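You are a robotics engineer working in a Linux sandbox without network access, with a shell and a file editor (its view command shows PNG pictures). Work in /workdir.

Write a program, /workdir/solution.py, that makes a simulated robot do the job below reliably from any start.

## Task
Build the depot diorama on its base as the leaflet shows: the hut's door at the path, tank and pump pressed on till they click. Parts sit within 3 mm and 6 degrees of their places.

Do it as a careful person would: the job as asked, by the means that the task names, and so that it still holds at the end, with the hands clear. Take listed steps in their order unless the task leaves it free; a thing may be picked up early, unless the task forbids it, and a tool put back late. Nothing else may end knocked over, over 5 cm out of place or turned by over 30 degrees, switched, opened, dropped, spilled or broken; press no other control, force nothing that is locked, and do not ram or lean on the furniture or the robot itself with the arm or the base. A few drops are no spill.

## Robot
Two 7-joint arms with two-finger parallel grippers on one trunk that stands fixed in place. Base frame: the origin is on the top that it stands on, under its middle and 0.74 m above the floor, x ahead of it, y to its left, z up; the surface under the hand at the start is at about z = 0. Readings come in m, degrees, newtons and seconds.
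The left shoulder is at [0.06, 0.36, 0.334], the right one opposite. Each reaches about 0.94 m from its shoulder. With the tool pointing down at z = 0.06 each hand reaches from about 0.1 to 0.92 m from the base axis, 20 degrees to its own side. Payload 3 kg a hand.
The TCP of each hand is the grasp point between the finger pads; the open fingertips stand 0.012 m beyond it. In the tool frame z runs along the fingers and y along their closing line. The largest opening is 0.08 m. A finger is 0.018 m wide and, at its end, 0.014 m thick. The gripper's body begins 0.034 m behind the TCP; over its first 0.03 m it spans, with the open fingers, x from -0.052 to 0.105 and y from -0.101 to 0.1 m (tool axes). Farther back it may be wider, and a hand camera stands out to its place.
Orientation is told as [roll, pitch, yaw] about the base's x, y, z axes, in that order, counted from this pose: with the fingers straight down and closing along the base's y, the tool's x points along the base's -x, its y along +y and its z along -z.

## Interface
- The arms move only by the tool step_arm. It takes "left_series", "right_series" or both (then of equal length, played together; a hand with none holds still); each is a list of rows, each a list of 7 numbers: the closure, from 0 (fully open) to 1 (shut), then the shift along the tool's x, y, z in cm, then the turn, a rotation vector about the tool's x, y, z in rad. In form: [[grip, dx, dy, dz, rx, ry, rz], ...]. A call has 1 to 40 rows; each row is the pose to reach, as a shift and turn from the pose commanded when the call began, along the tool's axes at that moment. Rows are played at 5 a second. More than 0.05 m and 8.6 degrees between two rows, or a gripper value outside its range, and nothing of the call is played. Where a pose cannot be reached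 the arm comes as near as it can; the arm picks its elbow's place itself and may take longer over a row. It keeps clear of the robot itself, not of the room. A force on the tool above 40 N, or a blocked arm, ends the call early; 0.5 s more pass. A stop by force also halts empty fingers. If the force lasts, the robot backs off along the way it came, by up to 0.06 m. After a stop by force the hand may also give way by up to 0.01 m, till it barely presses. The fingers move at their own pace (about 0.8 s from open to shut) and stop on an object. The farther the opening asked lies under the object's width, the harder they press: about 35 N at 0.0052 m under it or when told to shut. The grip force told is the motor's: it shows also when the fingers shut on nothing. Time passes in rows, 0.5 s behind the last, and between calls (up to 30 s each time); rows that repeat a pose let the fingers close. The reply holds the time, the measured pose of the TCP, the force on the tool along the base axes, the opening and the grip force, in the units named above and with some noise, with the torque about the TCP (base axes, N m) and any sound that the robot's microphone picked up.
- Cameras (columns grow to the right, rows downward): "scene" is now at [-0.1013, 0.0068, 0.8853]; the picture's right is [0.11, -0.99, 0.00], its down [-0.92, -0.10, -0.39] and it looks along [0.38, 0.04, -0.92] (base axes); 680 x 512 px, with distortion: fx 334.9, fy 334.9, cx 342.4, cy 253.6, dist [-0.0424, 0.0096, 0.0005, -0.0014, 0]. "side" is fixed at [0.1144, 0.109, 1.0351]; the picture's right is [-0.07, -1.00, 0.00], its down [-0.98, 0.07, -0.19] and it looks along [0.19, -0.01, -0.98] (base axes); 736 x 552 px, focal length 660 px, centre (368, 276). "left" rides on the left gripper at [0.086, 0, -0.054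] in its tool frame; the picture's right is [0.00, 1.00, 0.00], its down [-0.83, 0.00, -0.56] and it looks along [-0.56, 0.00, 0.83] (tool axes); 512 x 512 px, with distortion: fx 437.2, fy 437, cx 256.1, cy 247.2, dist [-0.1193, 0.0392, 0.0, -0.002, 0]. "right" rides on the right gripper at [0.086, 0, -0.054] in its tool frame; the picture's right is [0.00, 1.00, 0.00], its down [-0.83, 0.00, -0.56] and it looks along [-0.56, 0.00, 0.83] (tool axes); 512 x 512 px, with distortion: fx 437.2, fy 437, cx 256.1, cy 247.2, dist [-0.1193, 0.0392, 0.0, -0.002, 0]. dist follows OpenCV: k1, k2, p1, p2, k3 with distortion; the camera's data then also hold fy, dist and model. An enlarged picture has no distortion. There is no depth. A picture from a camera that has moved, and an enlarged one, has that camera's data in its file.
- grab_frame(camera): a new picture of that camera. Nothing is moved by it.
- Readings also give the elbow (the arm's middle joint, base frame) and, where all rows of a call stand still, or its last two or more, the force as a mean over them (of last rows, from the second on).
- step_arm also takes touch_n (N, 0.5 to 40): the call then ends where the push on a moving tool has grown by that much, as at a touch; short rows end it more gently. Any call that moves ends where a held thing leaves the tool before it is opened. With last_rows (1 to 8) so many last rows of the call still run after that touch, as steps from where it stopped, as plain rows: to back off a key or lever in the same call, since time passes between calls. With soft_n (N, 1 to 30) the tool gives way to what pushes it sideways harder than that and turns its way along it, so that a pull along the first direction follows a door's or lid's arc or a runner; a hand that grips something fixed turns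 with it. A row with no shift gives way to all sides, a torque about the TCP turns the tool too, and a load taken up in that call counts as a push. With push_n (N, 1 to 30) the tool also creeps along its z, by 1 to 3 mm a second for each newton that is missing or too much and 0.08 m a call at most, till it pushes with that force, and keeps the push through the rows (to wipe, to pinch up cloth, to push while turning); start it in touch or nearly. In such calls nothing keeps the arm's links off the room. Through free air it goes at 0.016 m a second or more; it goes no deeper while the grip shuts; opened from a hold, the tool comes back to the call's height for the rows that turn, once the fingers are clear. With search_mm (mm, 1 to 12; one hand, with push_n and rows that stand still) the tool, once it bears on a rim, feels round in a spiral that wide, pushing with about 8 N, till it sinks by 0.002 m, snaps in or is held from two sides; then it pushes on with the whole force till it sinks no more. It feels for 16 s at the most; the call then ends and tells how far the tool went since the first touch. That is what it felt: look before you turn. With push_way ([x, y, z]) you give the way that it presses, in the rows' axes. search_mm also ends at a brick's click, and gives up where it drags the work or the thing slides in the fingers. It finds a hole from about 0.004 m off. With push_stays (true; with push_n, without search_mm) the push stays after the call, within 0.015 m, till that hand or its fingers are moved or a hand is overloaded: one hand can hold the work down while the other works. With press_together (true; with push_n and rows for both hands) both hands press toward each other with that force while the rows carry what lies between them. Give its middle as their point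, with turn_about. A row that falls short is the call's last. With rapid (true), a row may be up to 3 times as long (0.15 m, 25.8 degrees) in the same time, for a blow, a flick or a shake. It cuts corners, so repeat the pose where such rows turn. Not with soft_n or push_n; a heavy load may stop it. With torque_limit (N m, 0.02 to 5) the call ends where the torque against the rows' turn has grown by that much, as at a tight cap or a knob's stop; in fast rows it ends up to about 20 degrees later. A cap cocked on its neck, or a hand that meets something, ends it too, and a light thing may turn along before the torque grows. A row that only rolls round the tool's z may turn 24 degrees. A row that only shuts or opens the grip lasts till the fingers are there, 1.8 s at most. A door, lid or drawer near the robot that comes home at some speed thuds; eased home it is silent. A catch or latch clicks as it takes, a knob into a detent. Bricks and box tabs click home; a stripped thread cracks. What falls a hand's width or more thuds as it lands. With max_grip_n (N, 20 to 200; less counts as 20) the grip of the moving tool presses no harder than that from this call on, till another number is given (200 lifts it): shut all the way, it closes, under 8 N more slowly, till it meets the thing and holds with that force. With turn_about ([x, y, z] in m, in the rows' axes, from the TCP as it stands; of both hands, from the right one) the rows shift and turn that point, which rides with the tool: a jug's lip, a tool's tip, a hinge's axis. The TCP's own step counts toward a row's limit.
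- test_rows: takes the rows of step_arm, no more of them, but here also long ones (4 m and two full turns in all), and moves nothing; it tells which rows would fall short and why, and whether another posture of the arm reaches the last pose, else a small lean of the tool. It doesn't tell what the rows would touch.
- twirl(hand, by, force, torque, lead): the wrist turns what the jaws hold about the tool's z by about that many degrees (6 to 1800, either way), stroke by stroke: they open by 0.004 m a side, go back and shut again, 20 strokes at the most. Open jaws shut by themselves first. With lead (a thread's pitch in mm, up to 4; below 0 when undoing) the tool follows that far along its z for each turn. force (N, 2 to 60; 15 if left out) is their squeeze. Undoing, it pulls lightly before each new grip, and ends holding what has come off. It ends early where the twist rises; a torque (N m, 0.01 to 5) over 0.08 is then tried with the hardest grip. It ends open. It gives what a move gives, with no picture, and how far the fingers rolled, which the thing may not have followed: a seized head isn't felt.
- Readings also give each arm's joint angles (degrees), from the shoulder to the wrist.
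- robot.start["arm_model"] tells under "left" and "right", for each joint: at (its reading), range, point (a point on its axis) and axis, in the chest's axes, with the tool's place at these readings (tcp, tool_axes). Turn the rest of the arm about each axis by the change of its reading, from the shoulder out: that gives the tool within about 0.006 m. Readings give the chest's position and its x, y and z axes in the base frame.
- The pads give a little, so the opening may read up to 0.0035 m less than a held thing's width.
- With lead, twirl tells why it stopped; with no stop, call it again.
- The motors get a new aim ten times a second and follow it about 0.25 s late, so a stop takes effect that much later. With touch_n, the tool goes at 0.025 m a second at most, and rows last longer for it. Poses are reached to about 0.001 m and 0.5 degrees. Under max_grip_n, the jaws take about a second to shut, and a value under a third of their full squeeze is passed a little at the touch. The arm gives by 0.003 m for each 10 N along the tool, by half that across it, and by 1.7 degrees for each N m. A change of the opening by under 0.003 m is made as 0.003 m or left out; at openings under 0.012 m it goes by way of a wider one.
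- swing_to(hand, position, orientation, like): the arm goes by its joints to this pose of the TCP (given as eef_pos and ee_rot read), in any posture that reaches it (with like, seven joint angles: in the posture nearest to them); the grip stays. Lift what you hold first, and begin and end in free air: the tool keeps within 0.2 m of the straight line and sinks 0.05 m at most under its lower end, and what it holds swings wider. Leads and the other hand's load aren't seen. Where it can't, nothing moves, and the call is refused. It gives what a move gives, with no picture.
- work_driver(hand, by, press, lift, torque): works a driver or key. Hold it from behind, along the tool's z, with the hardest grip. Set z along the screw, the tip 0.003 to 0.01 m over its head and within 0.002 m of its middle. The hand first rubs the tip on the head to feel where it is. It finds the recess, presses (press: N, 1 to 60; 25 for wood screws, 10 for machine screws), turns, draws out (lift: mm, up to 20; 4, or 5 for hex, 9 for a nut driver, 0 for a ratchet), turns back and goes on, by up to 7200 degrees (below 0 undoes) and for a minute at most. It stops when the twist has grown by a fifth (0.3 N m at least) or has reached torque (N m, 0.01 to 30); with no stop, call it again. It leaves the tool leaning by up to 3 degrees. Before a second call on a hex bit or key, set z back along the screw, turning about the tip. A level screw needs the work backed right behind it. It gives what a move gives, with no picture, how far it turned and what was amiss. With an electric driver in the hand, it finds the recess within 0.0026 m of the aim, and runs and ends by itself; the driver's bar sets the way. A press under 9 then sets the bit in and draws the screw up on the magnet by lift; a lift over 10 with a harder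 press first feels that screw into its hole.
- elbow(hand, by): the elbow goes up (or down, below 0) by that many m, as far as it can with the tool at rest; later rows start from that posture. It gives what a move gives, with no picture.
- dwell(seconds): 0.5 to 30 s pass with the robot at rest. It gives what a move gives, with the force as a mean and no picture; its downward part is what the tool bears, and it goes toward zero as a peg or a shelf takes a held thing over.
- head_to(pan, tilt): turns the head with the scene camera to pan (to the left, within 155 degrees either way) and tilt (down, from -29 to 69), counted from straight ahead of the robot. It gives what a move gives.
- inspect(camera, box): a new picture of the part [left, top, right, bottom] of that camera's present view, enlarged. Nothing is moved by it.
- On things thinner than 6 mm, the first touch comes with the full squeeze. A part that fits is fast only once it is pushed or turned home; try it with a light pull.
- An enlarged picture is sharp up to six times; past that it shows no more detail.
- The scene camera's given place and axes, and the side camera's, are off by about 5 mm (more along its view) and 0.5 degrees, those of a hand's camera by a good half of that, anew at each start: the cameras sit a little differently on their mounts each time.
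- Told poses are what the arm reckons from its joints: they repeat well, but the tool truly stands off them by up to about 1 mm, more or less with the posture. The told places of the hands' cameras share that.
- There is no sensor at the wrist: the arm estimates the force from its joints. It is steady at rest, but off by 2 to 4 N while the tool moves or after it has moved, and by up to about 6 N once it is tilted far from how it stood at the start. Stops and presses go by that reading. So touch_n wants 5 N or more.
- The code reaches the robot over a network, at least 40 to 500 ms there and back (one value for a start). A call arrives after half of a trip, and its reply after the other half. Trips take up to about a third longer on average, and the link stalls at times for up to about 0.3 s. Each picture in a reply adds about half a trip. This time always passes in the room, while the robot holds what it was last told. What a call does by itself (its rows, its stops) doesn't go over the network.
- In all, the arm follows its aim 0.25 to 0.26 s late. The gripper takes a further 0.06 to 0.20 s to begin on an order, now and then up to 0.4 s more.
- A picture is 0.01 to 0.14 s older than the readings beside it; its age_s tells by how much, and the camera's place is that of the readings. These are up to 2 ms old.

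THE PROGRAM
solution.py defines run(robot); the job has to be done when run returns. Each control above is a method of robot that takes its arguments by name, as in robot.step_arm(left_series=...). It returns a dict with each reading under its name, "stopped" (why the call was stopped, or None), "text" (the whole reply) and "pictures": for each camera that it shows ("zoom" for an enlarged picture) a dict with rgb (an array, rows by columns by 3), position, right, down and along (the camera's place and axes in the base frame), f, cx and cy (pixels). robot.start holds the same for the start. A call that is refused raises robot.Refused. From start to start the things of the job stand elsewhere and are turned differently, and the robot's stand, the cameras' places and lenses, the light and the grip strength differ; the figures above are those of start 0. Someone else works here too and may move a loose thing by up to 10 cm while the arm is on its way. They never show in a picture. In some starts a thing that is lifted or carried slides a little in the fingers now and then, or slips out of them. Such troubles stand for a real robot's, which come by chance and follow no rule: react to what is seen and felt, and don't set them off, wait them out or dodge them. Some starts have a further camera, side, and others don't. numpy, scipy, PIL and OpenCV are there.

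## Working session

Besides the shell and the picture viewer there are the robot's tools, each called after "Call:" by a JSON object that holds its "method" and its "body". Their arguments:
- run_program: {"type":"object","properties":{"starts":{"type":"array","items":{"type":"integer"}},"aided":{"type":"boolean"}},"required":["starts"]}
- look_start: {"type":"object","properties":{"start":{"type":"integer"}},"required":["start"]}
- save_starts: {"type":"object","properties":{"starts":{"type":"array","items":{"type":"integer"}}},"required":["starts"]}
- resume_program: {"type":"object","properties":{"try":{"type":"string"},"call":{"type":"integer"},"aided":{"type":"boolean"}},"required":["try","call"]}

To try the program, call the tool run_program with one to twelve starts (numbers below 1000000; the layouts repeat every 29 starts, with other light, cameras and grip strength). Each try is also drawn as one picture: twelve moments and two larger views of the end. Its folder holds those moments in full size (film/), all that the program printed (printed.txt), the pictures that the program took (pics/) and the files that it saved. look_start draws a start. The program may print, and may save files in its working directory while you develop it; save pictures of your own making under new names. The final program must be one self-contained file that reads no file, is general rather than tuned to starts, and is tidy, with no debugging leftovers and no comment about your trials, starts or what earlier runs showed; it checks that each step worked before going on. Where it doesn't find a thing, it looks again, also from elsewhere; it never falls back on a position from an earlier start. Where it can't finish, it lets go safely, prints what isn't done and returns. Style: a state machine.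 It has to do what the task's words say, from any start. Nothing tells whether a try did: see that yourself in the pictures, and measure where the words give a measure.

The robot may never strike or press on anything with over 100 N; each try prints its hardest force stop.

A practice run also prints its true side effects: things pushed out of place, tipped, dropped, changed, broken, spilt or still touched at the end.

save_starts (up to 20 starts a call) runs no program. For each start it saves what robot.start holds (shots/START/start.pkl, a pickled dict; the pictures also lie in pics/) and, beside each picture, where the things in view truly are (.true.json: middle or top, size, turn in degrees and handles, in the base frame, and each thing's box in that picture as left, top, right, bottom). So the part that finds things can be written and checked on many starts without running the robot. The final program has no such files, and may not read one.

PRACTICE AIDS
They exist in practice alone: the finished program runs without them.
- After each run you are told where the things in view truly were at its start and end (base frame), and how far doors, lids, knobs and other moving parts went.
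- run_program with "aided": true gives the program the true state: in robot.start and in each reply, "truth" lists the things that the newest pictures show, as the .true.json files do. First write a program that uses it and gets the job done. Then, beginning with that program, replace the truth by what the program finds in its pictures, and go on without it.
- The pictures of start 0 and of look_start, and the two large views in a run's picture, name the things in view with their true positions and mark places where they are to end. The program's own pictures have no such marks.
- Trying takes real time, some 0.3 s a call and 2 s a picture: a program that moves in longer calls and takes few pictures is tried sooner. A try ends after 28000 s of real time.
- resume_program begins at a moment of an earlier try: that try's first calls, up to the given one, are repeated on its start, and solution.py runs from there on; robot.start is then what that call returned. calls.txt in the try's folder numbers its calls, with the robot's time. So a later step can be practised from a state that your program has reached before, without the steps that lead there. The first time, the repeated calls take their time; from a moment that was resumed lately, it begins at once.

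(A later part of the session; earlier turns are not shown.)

```bash
cd /workdir && ls -la . src dev runs && wc -l src/*.py dev/*.py
```

```text
.:
total 76
drwxr-xr-x  8 agent agent  4096 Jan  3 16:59 .
drwxr-xr-x 22 root  root   4096 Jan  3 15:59 ..
drwxr-xr-x  3 agent agent  4096 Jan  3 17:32 dev
drwxr-xr-x  2 agent agent  4096 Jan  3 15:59 pics
drwxr-xr-x  8 agent agent  4096 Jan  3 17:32 runs
drwxr-xr-x 42 agent agent  4096 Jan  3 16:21 shots
-rw-r--r--  1 agent agent 39165 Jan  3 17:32 solution.py
drwxr-xr-x  2 agent agent  4096 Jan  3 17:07 src
drwxr-xr-x  3 agent agent  4096 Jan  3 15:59 start0

dev:
total 19552
drwxr-xr-x 3 agent agent     4096 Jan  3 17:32 .
drwxr-xr-x 8 agent agent     4096 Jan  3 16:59 ..
-rw-r--r-- 1 agent agent     3002 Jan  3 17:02 W0.pkl
drwxr-xr-x 2 agent agent     4096 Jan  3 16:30 __pycache__
-rw-r--r-- 1 agent agent     1686 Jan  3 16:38 ba.pkl
-rw-r--r-- 1 agent agent     2866 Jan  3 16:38 ba.py
-rw-r--r-- 1 agent agent      385 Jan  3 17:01 build.py
-rw-r--r-- 1 agent agent     2306 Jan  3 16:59 greens.py
-rw-r--r-- 1 agent agent     1288 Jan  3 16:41 meas.py
-rw-r--r-- 1 agent agent     1469 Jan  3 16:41 meas2.py
-rw-r--r-- 1 agent agent      754 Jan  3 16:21 mont.py
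-rw-r--r-- 1 agent agent 19800128 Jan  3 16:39 mosaic.npy
-rw-r--r-- 1 agent agent     1670 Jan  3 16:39 mosaic.py
-rw-r--r-- 1 agent agent    36819 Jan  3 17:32 sol.py
-rw-r--r-- 1 agent agent      773 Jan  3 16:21 survey.py
-rw-r--r-- 1 agent agent     1526 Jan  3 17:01 t_fit.py
-rw-r--r-- 1 agent agent     1091 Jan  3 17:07 t_kin.py
-rw-r--r-- 1 agent agent   103779 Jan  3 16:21 truth0.pkl
-rw-r--r-- 1 agent agent     1246 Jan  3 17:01 viz.py
-rw-r--r-- 1 agent agent     2344 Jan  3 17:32 x_fine.py
-rw-r--r-- 1 agent agent     2515 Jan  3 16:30 xlib.py

runs:
total 40
drwxr-xr-x 8 agent agent  4096 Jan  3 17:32 .
drwxr-xr-x 8 agent agent  4096 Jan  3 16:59 ..
drwxr-xr-x 3 agent agent  4096 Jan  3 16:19 002_start1
drwxr-xr-x 4 agent agent  4096 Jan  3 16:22 004_start0
drwxr-xr-x 4 agent agent  4096 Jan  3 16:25 005_start0
drwxr-xr-x 4 agent agent  4096 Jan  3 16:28 006_start0
drwxr-xr-x 4 agent agent 12288 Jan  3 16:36 007_start0
drwxr-xr-x 4 agent agent  4096 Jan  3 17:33 008_start0

src:
total 52
drwxr-xr-x 2 agent agent  4096 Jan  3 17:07 .
drwxr-xr-x 8 agent agent  4096 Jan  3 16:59 ..
-rw-r--r-- 1 agent agent  2197 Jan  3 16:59 a_head.py
-rw-r--r-- 1 agent agent 15072 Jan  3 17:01 b_shapes.py
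-rw-r--r-- 1 agent agent 10700 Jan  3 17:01 c_vision.py
-rw-r--r-- 1 agent agent  8844 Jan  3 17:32 d_arm.py
   87 src/a_head.py
  299 src/b_shapes.py
  213 src/c_vision.py
  169 src/d_arm.py
   48 dev/ba.py
    8 dev/build.py
   26 dev/greens.py
   20 dev/meas.py
   18 dev/meas2.py
   15 dev/mont.py
   30 dev/mosaic.py
  774 dev/sol.py
   18 dev/survey.py
   24 dev/t_fit.py
   20 dev/t_kin.py
   17 dev/viz.py
   27 dev/x_fine.py
   46 dev/xlib.py
 1859 total
```

```bash
cd /workdir && cat src/a_head.py src/b_shapes.py
```

```text
"""Builds the depot diorama in the order of its leaflet.

The kit is found in the head and hand cameras by matching solid models of its
parts. Each part is picked, measured in the hand, aimed at its seat by sight
and eased home by touch. A state machine (class Builder) runs the steps and
checks each of them.
"""
import itertools

import cv2
import numpy as np
from scipy.optimize import least_squares
from scipy.spatial import ConvexHull, cKDTree
from scipy.spatial.transform import Rotation

MM = 0.001
HANDS = ('left', 'right')
X, Y, Z = np.eye(3)


# ---------------------------------------------------------------- geometry

def unit(v):
    v = np.asarray(v, float)
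    return v / (np.linalg.norm(v, axis=-1, keepdims=True) + 1e-12)


def frame(rot=None, at=(0, 0, 0)):
    pose = np.eye(4)
    if rot is not None:
        pose[:3, :3] = rot
    pose[:3, 3] = at
    return pose


def shift(x=0.0, y=0.0, z=0.0):
    return frame(at=(x, y, z))


def turn(axis, degrees):
    return frame(cv2.Rodrigues(unit(axis) * np.radians(degrees))[0])


def inverse(pose):
    return frame(pose[:3, :3].T, -pose[:3, :3].T @ pose[:3, 3])


def apply(pose, points):
    return np.asarray(points) @ pose[:3, :3].T + pose[:3, 3]


def from_twist(v):
    return frame(cv2.Rodrigues(np.array(v[3:6], float))[0], v[:3])


def to_twist(pose):
    return np.r_[pose[:3, 3], Rotation.from_matrix(pose[:3, :3]).as_rotvec()]


def gap(a, b):
    """Distance (m) and angle (degrees) between two poses."""
    v = to_twist(inverse(a) @ b)
    return np.linalg.norm(v[:3]), np.degrees(np.linalg.norm(v[3:]))


def blend(a, b, share):
    return a @ from_twist(to_twist(inverse(a) @ b) * share)


def angle_between(u, v):
    return np.degrees(np.arccos(np.clip(unit(u) @ unit(v), -1, 1)))


def swing_onto(u, v):
    """The smallest turn that takes direction u to direction v."""
    axis = np.cross(unit(u), unit(v))
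    if np.linalg.norm(axis) < 1e-9:
        axis = np.cross(u, X if abs(unit(u)[0]) < 0.9 else Y)
    return turn(axis, angle_between(u, v))


def about(point, rotation):
    return frame(at=point) @ rotation @ frame(at=-np.asarray(point))


def other(hand):
    return HANDS[1 - HANDS.index(hand)]
# ------------------------------------------------------ solid models (in mm)

# Colour of a face that looks up, on a scale where the bare table is 128 grey.
PAINT = {
    'table': (128, 128, 128), 'ground': (130, 108, 78), 'grass': (74, 90, 50),
    'stone': (140, 137, 126), 'post': (66, 50, 38), 'plinth': (52, 38, 30),
    'hole': (22, 17, 12), 'steel': (125, 122, 120), 'board': (60, 76, 96),
    'holder': (140, 110, 72), 'wall': (170, 158, 120), 'frame': (175, 172, 168),
    'glass': (20, 30, 38), 'door': (38, 66, 40), 'tile': (104, 50, 42),
    'gable': (140, 126, 96), 'brick': (116, 76, 56), 'iron': (36, 35, 37),
    'timber': (72, 54, 40), 'tank': (76, 102, 122), 'hoop': (30, 34, 38),
    'red': (128, 42, 38), 'cream': (168, 158, 142), 'picket': (165, 160, 152),
    'fir': (36, 56, 35), 'bark': (60, 44, 33), 'foot': (115, 110, 102),
    'paper': (150, 148, 144), 'rubber': (44, 44, 45), 'robot': (150, 150, 152),
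}
MATERIALS = list(PAINT)
ALBEDO = np.array([PAINT[m] for m in MATERIALS], float)
FILM = 0.02


def block(x, y, z):
    return np.array(list(itertools.product(x, y, z)), float)


def slab(cx, cy, wx, wy, z0, z1):
    return block((cx - wx / 2, cx + wx / 2), (cy - wy / 2, cy + wy / 2), (z0, z1))


def lathe(profile, cx=0.0, cy=0.0, sides=16):
    a = np.arange(sides) * 2 * np.pi / sides
    widen = 2 / (1 + np.cos(np.pi / sides))
    return np.vstack([np.c_[cx + widen * r * np.cos(a), cy + widen * r * np.sin(a),
                            np.full(sides, z)] for r, z in profile])


def prism(outline, z0, z1):
    outline = np.reshape(outline, (-1, 2))
    return np.vstack([np.c_[outline, np.full(len(outline), z)] for z in (z0, z1)])


def rod(a, b, radius):
    a, b = np.array(a, float), np.array(b, float)
    along = lathe([(radius, 0), (radius, np.linalg.norm(b - a))], sides=6)
    return apply(swing_onto(Z, b - a), along) + a


def fan(material, outline, z):
    """A painted patch of any star shape, as thin triangles."""
    rim = np.reshape(outline, (-1, 2))
    return [(material, prism([rim.mean(0), p, q], z - FILM, z))
            for p, q in zip(rim, np.roll(rim, 1, 0))]


class Solid:
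    """A rigid body made of coloured convex pieces."""

    def __init__(self, pieces, spacing=3.0):
        self.hulls, self.materials, self.spacing = [], [], spacing * MM
        planes, edges, normals = [], [], []
        for material, points in pieces:
            points = np.unique(np.round(points, 4), axis=0) * MM
            hull = ConvexHull(points)
            _, first, face = np.unique(np.round(hull.equations * [1, 1, 1, 100], 3) + 0.0, axis=0,
                                       return_index=True, return_inverse=True)
            for i, k in itertools.product(range(len(face)), range(3)):
                j = hull.neighbors[i, k]
                if i < j and face[i] != face[j]:
                    edges.append(points[np.delete(hull.simplices[i], k)])
                    normals.append(hull.equations[[i, j], :3])
            planes.append(hull.equations[first])
            self.hulls.append(hull)
            self.materials.append(MATERIALS.index(material))
        self.materials = np.array(self.materials)
        self.corners = [h.points[h.vertices] for h in self.hulls]
        self.planes = np.vstack(planes)
        self.plane_count = np.array([len(p) for p in planes])
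        self.plane_start = np.cumsum(self.plane_count) - self.plane_count
        edges, normals = np.array(edges), np.array(normals)
        long_enough = np.linalg.norm(edges[:, 0] - edges[:, 1], axis=1) > 0.3 * MM
        self.edges, self.edge_normals = edges[long_enough], normals[long_enough]
        self.centres = np.array([(c.min(0) + c.max(0)) / 2 for c in self.corners])
        self.radii = np.array([np.linalg.norm(c - m, axis=1).max()
                               for c, m in zip(self.corners, self.centres)])
        points = np.vstack(self.corners)
        self.outer = points[ConvexHull(points).vertices]
        self.low, self.high = points.min(0), points.max(0)
        self.centre = (self.low + self.high) / 2
        self.radius = np.linalg.norm(points - self.centre, axis=1).max()
        self._skin = None

    def cast(self, origin, rays):
        """First hits of unit rays: their indices, depths, materials and normals."""
        to = self.centre - origin
        near = np.flatnonzero(to @ to - (rays @ to) ** 2 <= self.radius ** 2)
        to = self.centres - origin
        ray, piece = np.nonzero((to * to).sum(1) - (rays[near] @ to.T) ** 2 <= self.radii ** 2)
        if not len(ray):
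            return ray, np.zeros(0), ray, np.zeros((0, 3))
        ray, count = near[ray], self.plane_count[piece]
        start = np.cumsum(count) - count
        plane = np.arange(count.sum()) + np.repeat(self.plane_start[piece] - start, count)
        slope = np.einsum('ij,ij->i', self.planes[plane, :3], rays[np.repeat(ray, count)])
        slope[slope == 0] = 1e-12
        depth = -(self.planes[:, :3] @ origin + self.planes[:, 3])[plane] / slope
        entering = np.where(slope < 0, depth, -np.inf)
        enter = np.maximum.reduceat(entering, start)
        leave = np.minimum.reduceat(np.where(slope > 0, depth, np.inf), start)
        face = np.maximum.reduceat(np.where(entering == np.repeat(enter, count), plane, -1), start)
        hit = np.flatnonzero((enter < leave) & (enter > 0))
        hit = hit[np.lexsort((enter[hit], ray[hit]))]
        hit = hit[np.unique(ray[hit], return_index=True)[1]]
        return ray[hit], enter[hit], self.materials[piece[hit]], self.planes[face[hit], :3]

    def distance(self, points):
        """A lower bound of the points' distance from the body; below 0 inside."""
        beyond = points @ self.planes[:, :3].T + self.planes[:, 3]
        return np.maximum.reduceat(beyond, self.plane_start, axis=1).min(1)

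    @property
    def skin(self):
        """Points spread over the surface."""
        if self._skin is None:
            points = []
            for hull in self.hulls:
                for a, b, c in hull.points[hull.simplices]:
                    n, m = (int(np.linalg.norm(v - a) / self.spacing * 1.5) + 1 for v in (b, c))
                    u, v = np.meshgrid(np.linspace(0, 1, n + 1), np.linspace(0, 1, m + 1))
                    inside = u + v <= 1 + 1e-9
                    points.append(a + np.outer(u[inside], b - a) + np.outer(v[inside], c - a))
            points = np.vstack(points)
            points = points[np.argsort(-np.linalg.norm(points - self.centre, axis=1))]
            cells = np.round(points / self.spacing).astype(int)
            self._skin = points[np.unique(cells, axis=0, return_index=True)[1]]
        return self._skin


GROUND = 24.0
HUT = (-62.0, 42.0)
TOWER = (62.0, 56.0)
PUMP_PIN = (28.2, -28.0)
TREE_HOLE = (104.0, -6.0)
POLE_SOCKET = (-116.0, -34.0)
FENCE_SEATS = ((2.2, -82.0), (92.2, -82.0))
SQUARE = list(itertools.product((-1, 1), repeat=2))
LAWNS = (
    '-38.8 -84 -34.6 -92.1 -22 -94.7 -7.6 -95 8.1 -95.8 20 -93 34.4 -91.9 39.6 -87.9 41.8 -83.7 '
    '40.6 -80.3 31.5 -76.7 9.1 -72.6 -7 -72.2 -31.2 -76.9 -38.2 -80.5',
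    '133.8 -83.9 120.5 -76.6 98.9 -71.8 72.8 -73.9 56.4 -76.1 48.4 -79.8 49.8 -84.3 56.8 -91.7 '
    '71.2 -93.1 83.2 -95.2 99 -96.1 112.6 -94.8',
    '-115.2 -22.5 -126.4 -26.2 -131.3 -33 -134 -40 -136 -47.8 -133.2 -56.5 -126.8 -69.4 '
    '-119.9 -74.2 -113.3 -73.8 -110 -70.4 -106.2 -63.5 -101.8 -57.7 -102.8 -47.8 -102.5 -39.2 '
    '-104.9 -31.6 -109.2 -24.4',
    '-119.9 -74.2 -127.7 -77.2 -128.8 -80.6 -131.8 -84.2 -129.7 -87.8 -126.3 -91.2 -115.7 -94.8 '
    '-109.3 -94.8 -101.9 -93.2 -95.6 -88.2 -91.9 -84.1 -93.8 -80.4 -102.2 -75.4 -113.3 -73.8',
    '112.6 27 95.3 23.8 90.2 13 83.1 4.9 83 -20.7 89.2 -30.4 96.7 -38.4 103.6 -44.1 113.1 -45.2 '
    '120.3 -37.6 129.4 -32 133.8 -20.7 135.4 -7.7 131.8 4 129.2 16.2 119.9 19.8',
    '115.8 93.7 109.1 93 102.2 90.7 96.8 86.3 91.8 79.9 91.8 71.9 96.8 61 102.1 53 116.3 50.4 '
    '122.3 53.6 132.2 64.5 130.8 72.3 130.8 79.5 127.8 85.7',
    '6.1 95.4 0.7 92.8 -2.4 88.6 -4.6 76.9 -4.8 69.7 -2.8 63.4 5.7 58 10.9 57.2 19.2 64 21 69.5 '
    '20.4 82.3 18.2 87.6 15.5 91.2 10.3 95.6')


def make_base():
    paint, ring, hole = (GROUND + k * FILM for k in (1, 2, 3))
    pieces = [('plinth', slab(0, 0, 280, 204, 0, 10)), ('ground', slab(0, 0, 274, 198, 10, GROUND)),
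              ('stone', slab(*HUT, 94.2, 62.2, GROUND, paint)),
              ('stone', slab(*PUMP_PIN, 36.3, 26.2, GROUND, paint)),
              ('steel', lathe([(3.5, GROUND), (3.5, GROUND + 8), (2.5, GROUND + 10)], *PUMP_PIN)),
              ('ground', lathe([(7.5, paint), (7.5, ring)], *POLE_SOCKET)),
              ('hole', slab(*POLE_SOCKET, 12.6, 8.6, ring, hole))]
    pieces += [('stone', slab(HUT[0], -2.45 - 14.02 * k, 22.2, 11.3, GROUND, paint)) for k in range(7)]
    for lawn in LAWNS:
        pieces += fan('grass', [float(v) for v in lawn.split()], paint)
    holes = [(TOWER[0] + 17 * a, TOWER[1] + 17 * b, 3.25) for a, b in SQUARE]
    holes += [(x + side, y, 3.25) for x, y in FENCE_SEATS for side in (-28, 28)]
    for x, y, r in holes + [(*TREE_HOLE, 5.1)]:
        pieces += [('ground', lathe([(r + 1.55, paint), (r + 1.55, ring)], x, y)),
                   ('hole', lathe([(r, ring), (r, hole)], x, y))]
    for a, b in SQUARE:
        for xs, ys in (((-7, 7), (2.8, 7)), ((2.8, 7), (-7, 2.8)), ((-2.8, 2.8), (-2.8, 2.8)),
                       ((-7, -2.8), (-7, -2.8))):
            pieces.append(('post', block(HUT[0] + a * (50 + np.array(xs)),
                                         HUT[1] + b * (34 + np.array(ys)), (GROUND, 68))))
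    return Solid(pieces, 4)


def make_wall(length, windows):
    def painted(material, x, width, z0, z1, layer):
        return material, slab(x, 0, width, 5 + 0.2 * layer, z0, z1)
    pieces = [('wall', slab(0, 0, length, 5, 0, 56))]
    for x in windows:
        pieces.append(painted('frame', x, 20, 21, 43, 1))
        pieces += [painted('glass', x + 4.6 * a, 7.8, 27.6 + 5.1 * b, 36.4 + 5.1 * b, 2)
                   for a, b in SQUARE]
    if not windows:
        pieces += [painted('frame', 0, 26, 1, 48.5, 1), painted('door', 0, 21.5, 1, 46, 2)]
    return Solid(pieces)


def make_roof():
    def section(points, half):
        return np.array([(x, y, z) for x in (-half, half) for y, z in points], float)
    pieces = [('gable', section([(-37, 8), (37, 8), (0, 29)], 53.5)),
              ('gable', slab(0, 0, 93, 61, 0, 8)),
              ('brick', slab(0, 0, 22, 22, 22, 48)),
              ('hole', lathe([(5.3, 48), (5.3, 48 + FILM)]))]
    pieces += [('tile', section([(s * 40, 6.5), (s * 40.5, 7.6), (0, 30.5), (0, 29)], 55)) for s in (-1, 1)]
    return Solid(pieces)


def make_trestle():
    pieces = [('timber', slab(0, 0, 46, 46, 73, 85)),
              ('steel', lathe([(3.5, 85), (3.5, 93), (2.5, 95)]))]
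    for a, b in SQUARE:
        pieces.append(('timber', lathe([(1.7, 0), (2.9, 2), (2.9, 73)], 17 * a, 17 * b, 10)))
        pieces += [('timber', rod((17 * a, 17 * b, 22), (x, y, 68), 1))
                   for x, y in ((-17 * a, 17 * b), (17 * a, -17 * b))]
    return Solid(pieces)


def make_tank():
    pieces = [('tank', lathe([(22.3, 0), (22.3, 31)], sides=32)),
              ('tank', lathe([(23, 31), (23, 32), (0.5, 42)], sides=32)),
              ('hole', lathe([(4, -FILM), (4, 0)]))]
    pieces += [('hoop', lathe([(22.5, z - 1), (22.5, z + 1)], sides=32)) for z in (6, 16, 26)]
    return Solid(pieces)


def make_pump():
    return Solid([('red', lathe([(10.2, 0), (10.2, 4.5), (8.5, 6.5)])),
                  ('red', lathe([(8.5, 6.5), (8.5, 30.5)])),
                  ('cream', lathe([(8.65, 22.5), (8.65, 27.5)])),
                  ('red', lathe([(8.5, 30.5), (9.4, 31.7), (9.4, 36.5), (4, 39.5)])),
                  ('cream', lathe([(3, 39.5), (6.3, 41.3), (7.8, 45), (6.2, 49), (2, 51)], sides=12)),
                  ('hole', lathe([(4, -FILM), (4, 0)]))], 2)


def make_pipe():
    return Solid([('iron', lathe([(3.6, 0), (5, 1.8), (5, 34)])),
                  ('iron', lathe([(8.2, 34), (8.2, 35.7), (0.8, 41)]))], 2)


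def make_tree():
    return Solid([('bark', lathe([(3.4, 0), (4.7, 2), (4.7, 32)], sides=12)),
                  ('fir', lathe([(18, 30), (23, 36), (14, 80), (1, 126)]))])


def make_pole():
    pieces = [('foot', slab(0, 0, 12, 8, 0, 22)), ('bark', lathe([(3.6, 22), (3.1, 140)], sides=12))]
    for width, z, stands in ((40, 130, (10, 17)), (30, 116, (5, 12))):
        pieces.append(('bark', slab(0, 0, width, 3.5, z - 1.5, z + 1.5)))
        pieces += [('picket', lathe([(1.2, z + 1.5), (2, z + 4), (1.2, z + 7)], s * x, 0, 6))
                   for x in stands for s in (-1, 1)]
    return Solid(pieces, 2)


def make_fence():
    pieces = [('picket', lathe([(1.8, 0), (3, 2), (3, 47.5), (1.5, 50)], x, 0, 12)) for x in (-28, 28)]
    pieces += [('picket', slab(0, 0, 70, 2.5, z - 1.5, z + 1.5)) for z in (27, 41)]
    for k in (-5, -3, -2, -1, 0, 1, 2, 3, 5):
        outline = ((-2, 19), (2, 19), (2, 45), (0, 48), (-2, 45))
        pieces.append(('picket', np.array([(6.85 * k + x, y, z) for x, z in outline for y in (-2.2, 2.2)])))
    return Solid(pieces, 2)


def make_board(holders):
    a = np.radians(np.arange(0, 91, 30))
    rim = [(sx * (80 + 10 * c), sy * (140 + 10 * s)) for sx, sy in SQUARE for c, s in zip(np.cos(a), np.sin(a))]
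    return Solid([('board', prism(rim, 0, 8))] + [('holder', slab(x, y, wx, wy, 8, top))
                                                  for x, y, wx, wy, top in holders], 4)


def make_leaflet():
    side = ((-96, 0), (-96, 4), (88, 265), (96, 262), (96, 0))
    return Solid([('paper', np.array([(x, y, z) for x in (-210, 210) for y, z in side], float))], 8)


def make_finger():
    """The finger on the tool's +y side, with its pad's face at y = 0."""
    shank = np.vstack([block((-9, 9), (8.5, 14), (-8,)), block((-10.5, 10.5), (16, 26), (-25,))])
    return Solid([('rubber', block((-9, 9), (0, 9.5), (-8.5, 10))),
                  ('robot', block((-9, 9), (9.5, 14), (-8, 10))), ('robot', shank),
                  ('robot', block((-10.5, 10.5), (12, 26), (-36, -25)))])


WALL_SLOTS = (('window wall', 125), ('end wall', 73), ('door wall', 21), ('end wall', -31))
YARD_SLOTS = (('pole', -55, 125), ('fence', -39, -61), ('fence', -39, -121))
SOLIDS = {
    'base': make_base(), 'window wall': make_wall(94, (-22, 22)), 'door wall': make_wall(94, ()),
    'end wall': make_wall(62, (0,)), 'roof': make_roof(), 'pipe': make_pipe(),
    'trestle': make_trestle(), 'tank': make_tank(), 'pump': make_pump(), 'tree': make_tree(),
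    'pole': make_pole(), 'fence': make_fence(), 'leaflet': make_leaflet(),
    'hut board': make_board([(0, y + s, 52, 6, 22) for _, y in WALL_SLOTS for s in (-6, 6)]),
    'yard board': make_board([(-55, 125, 28, 24, 24), (49, 123, 26, 26, 24), (49, -121, 26, 26, 24),
                              (-39, -61, 76, 16, 22), (-39, -121, 76, 16, 22)]),
}
FINGER = make_finger()
PALM = Solid([('robot', block((-21, 21), (-101, 101), (-112, -35)))])
TABLE = Solid([('table', block((-200, 800), (-1500, 1500), (-30, 0)))])
```

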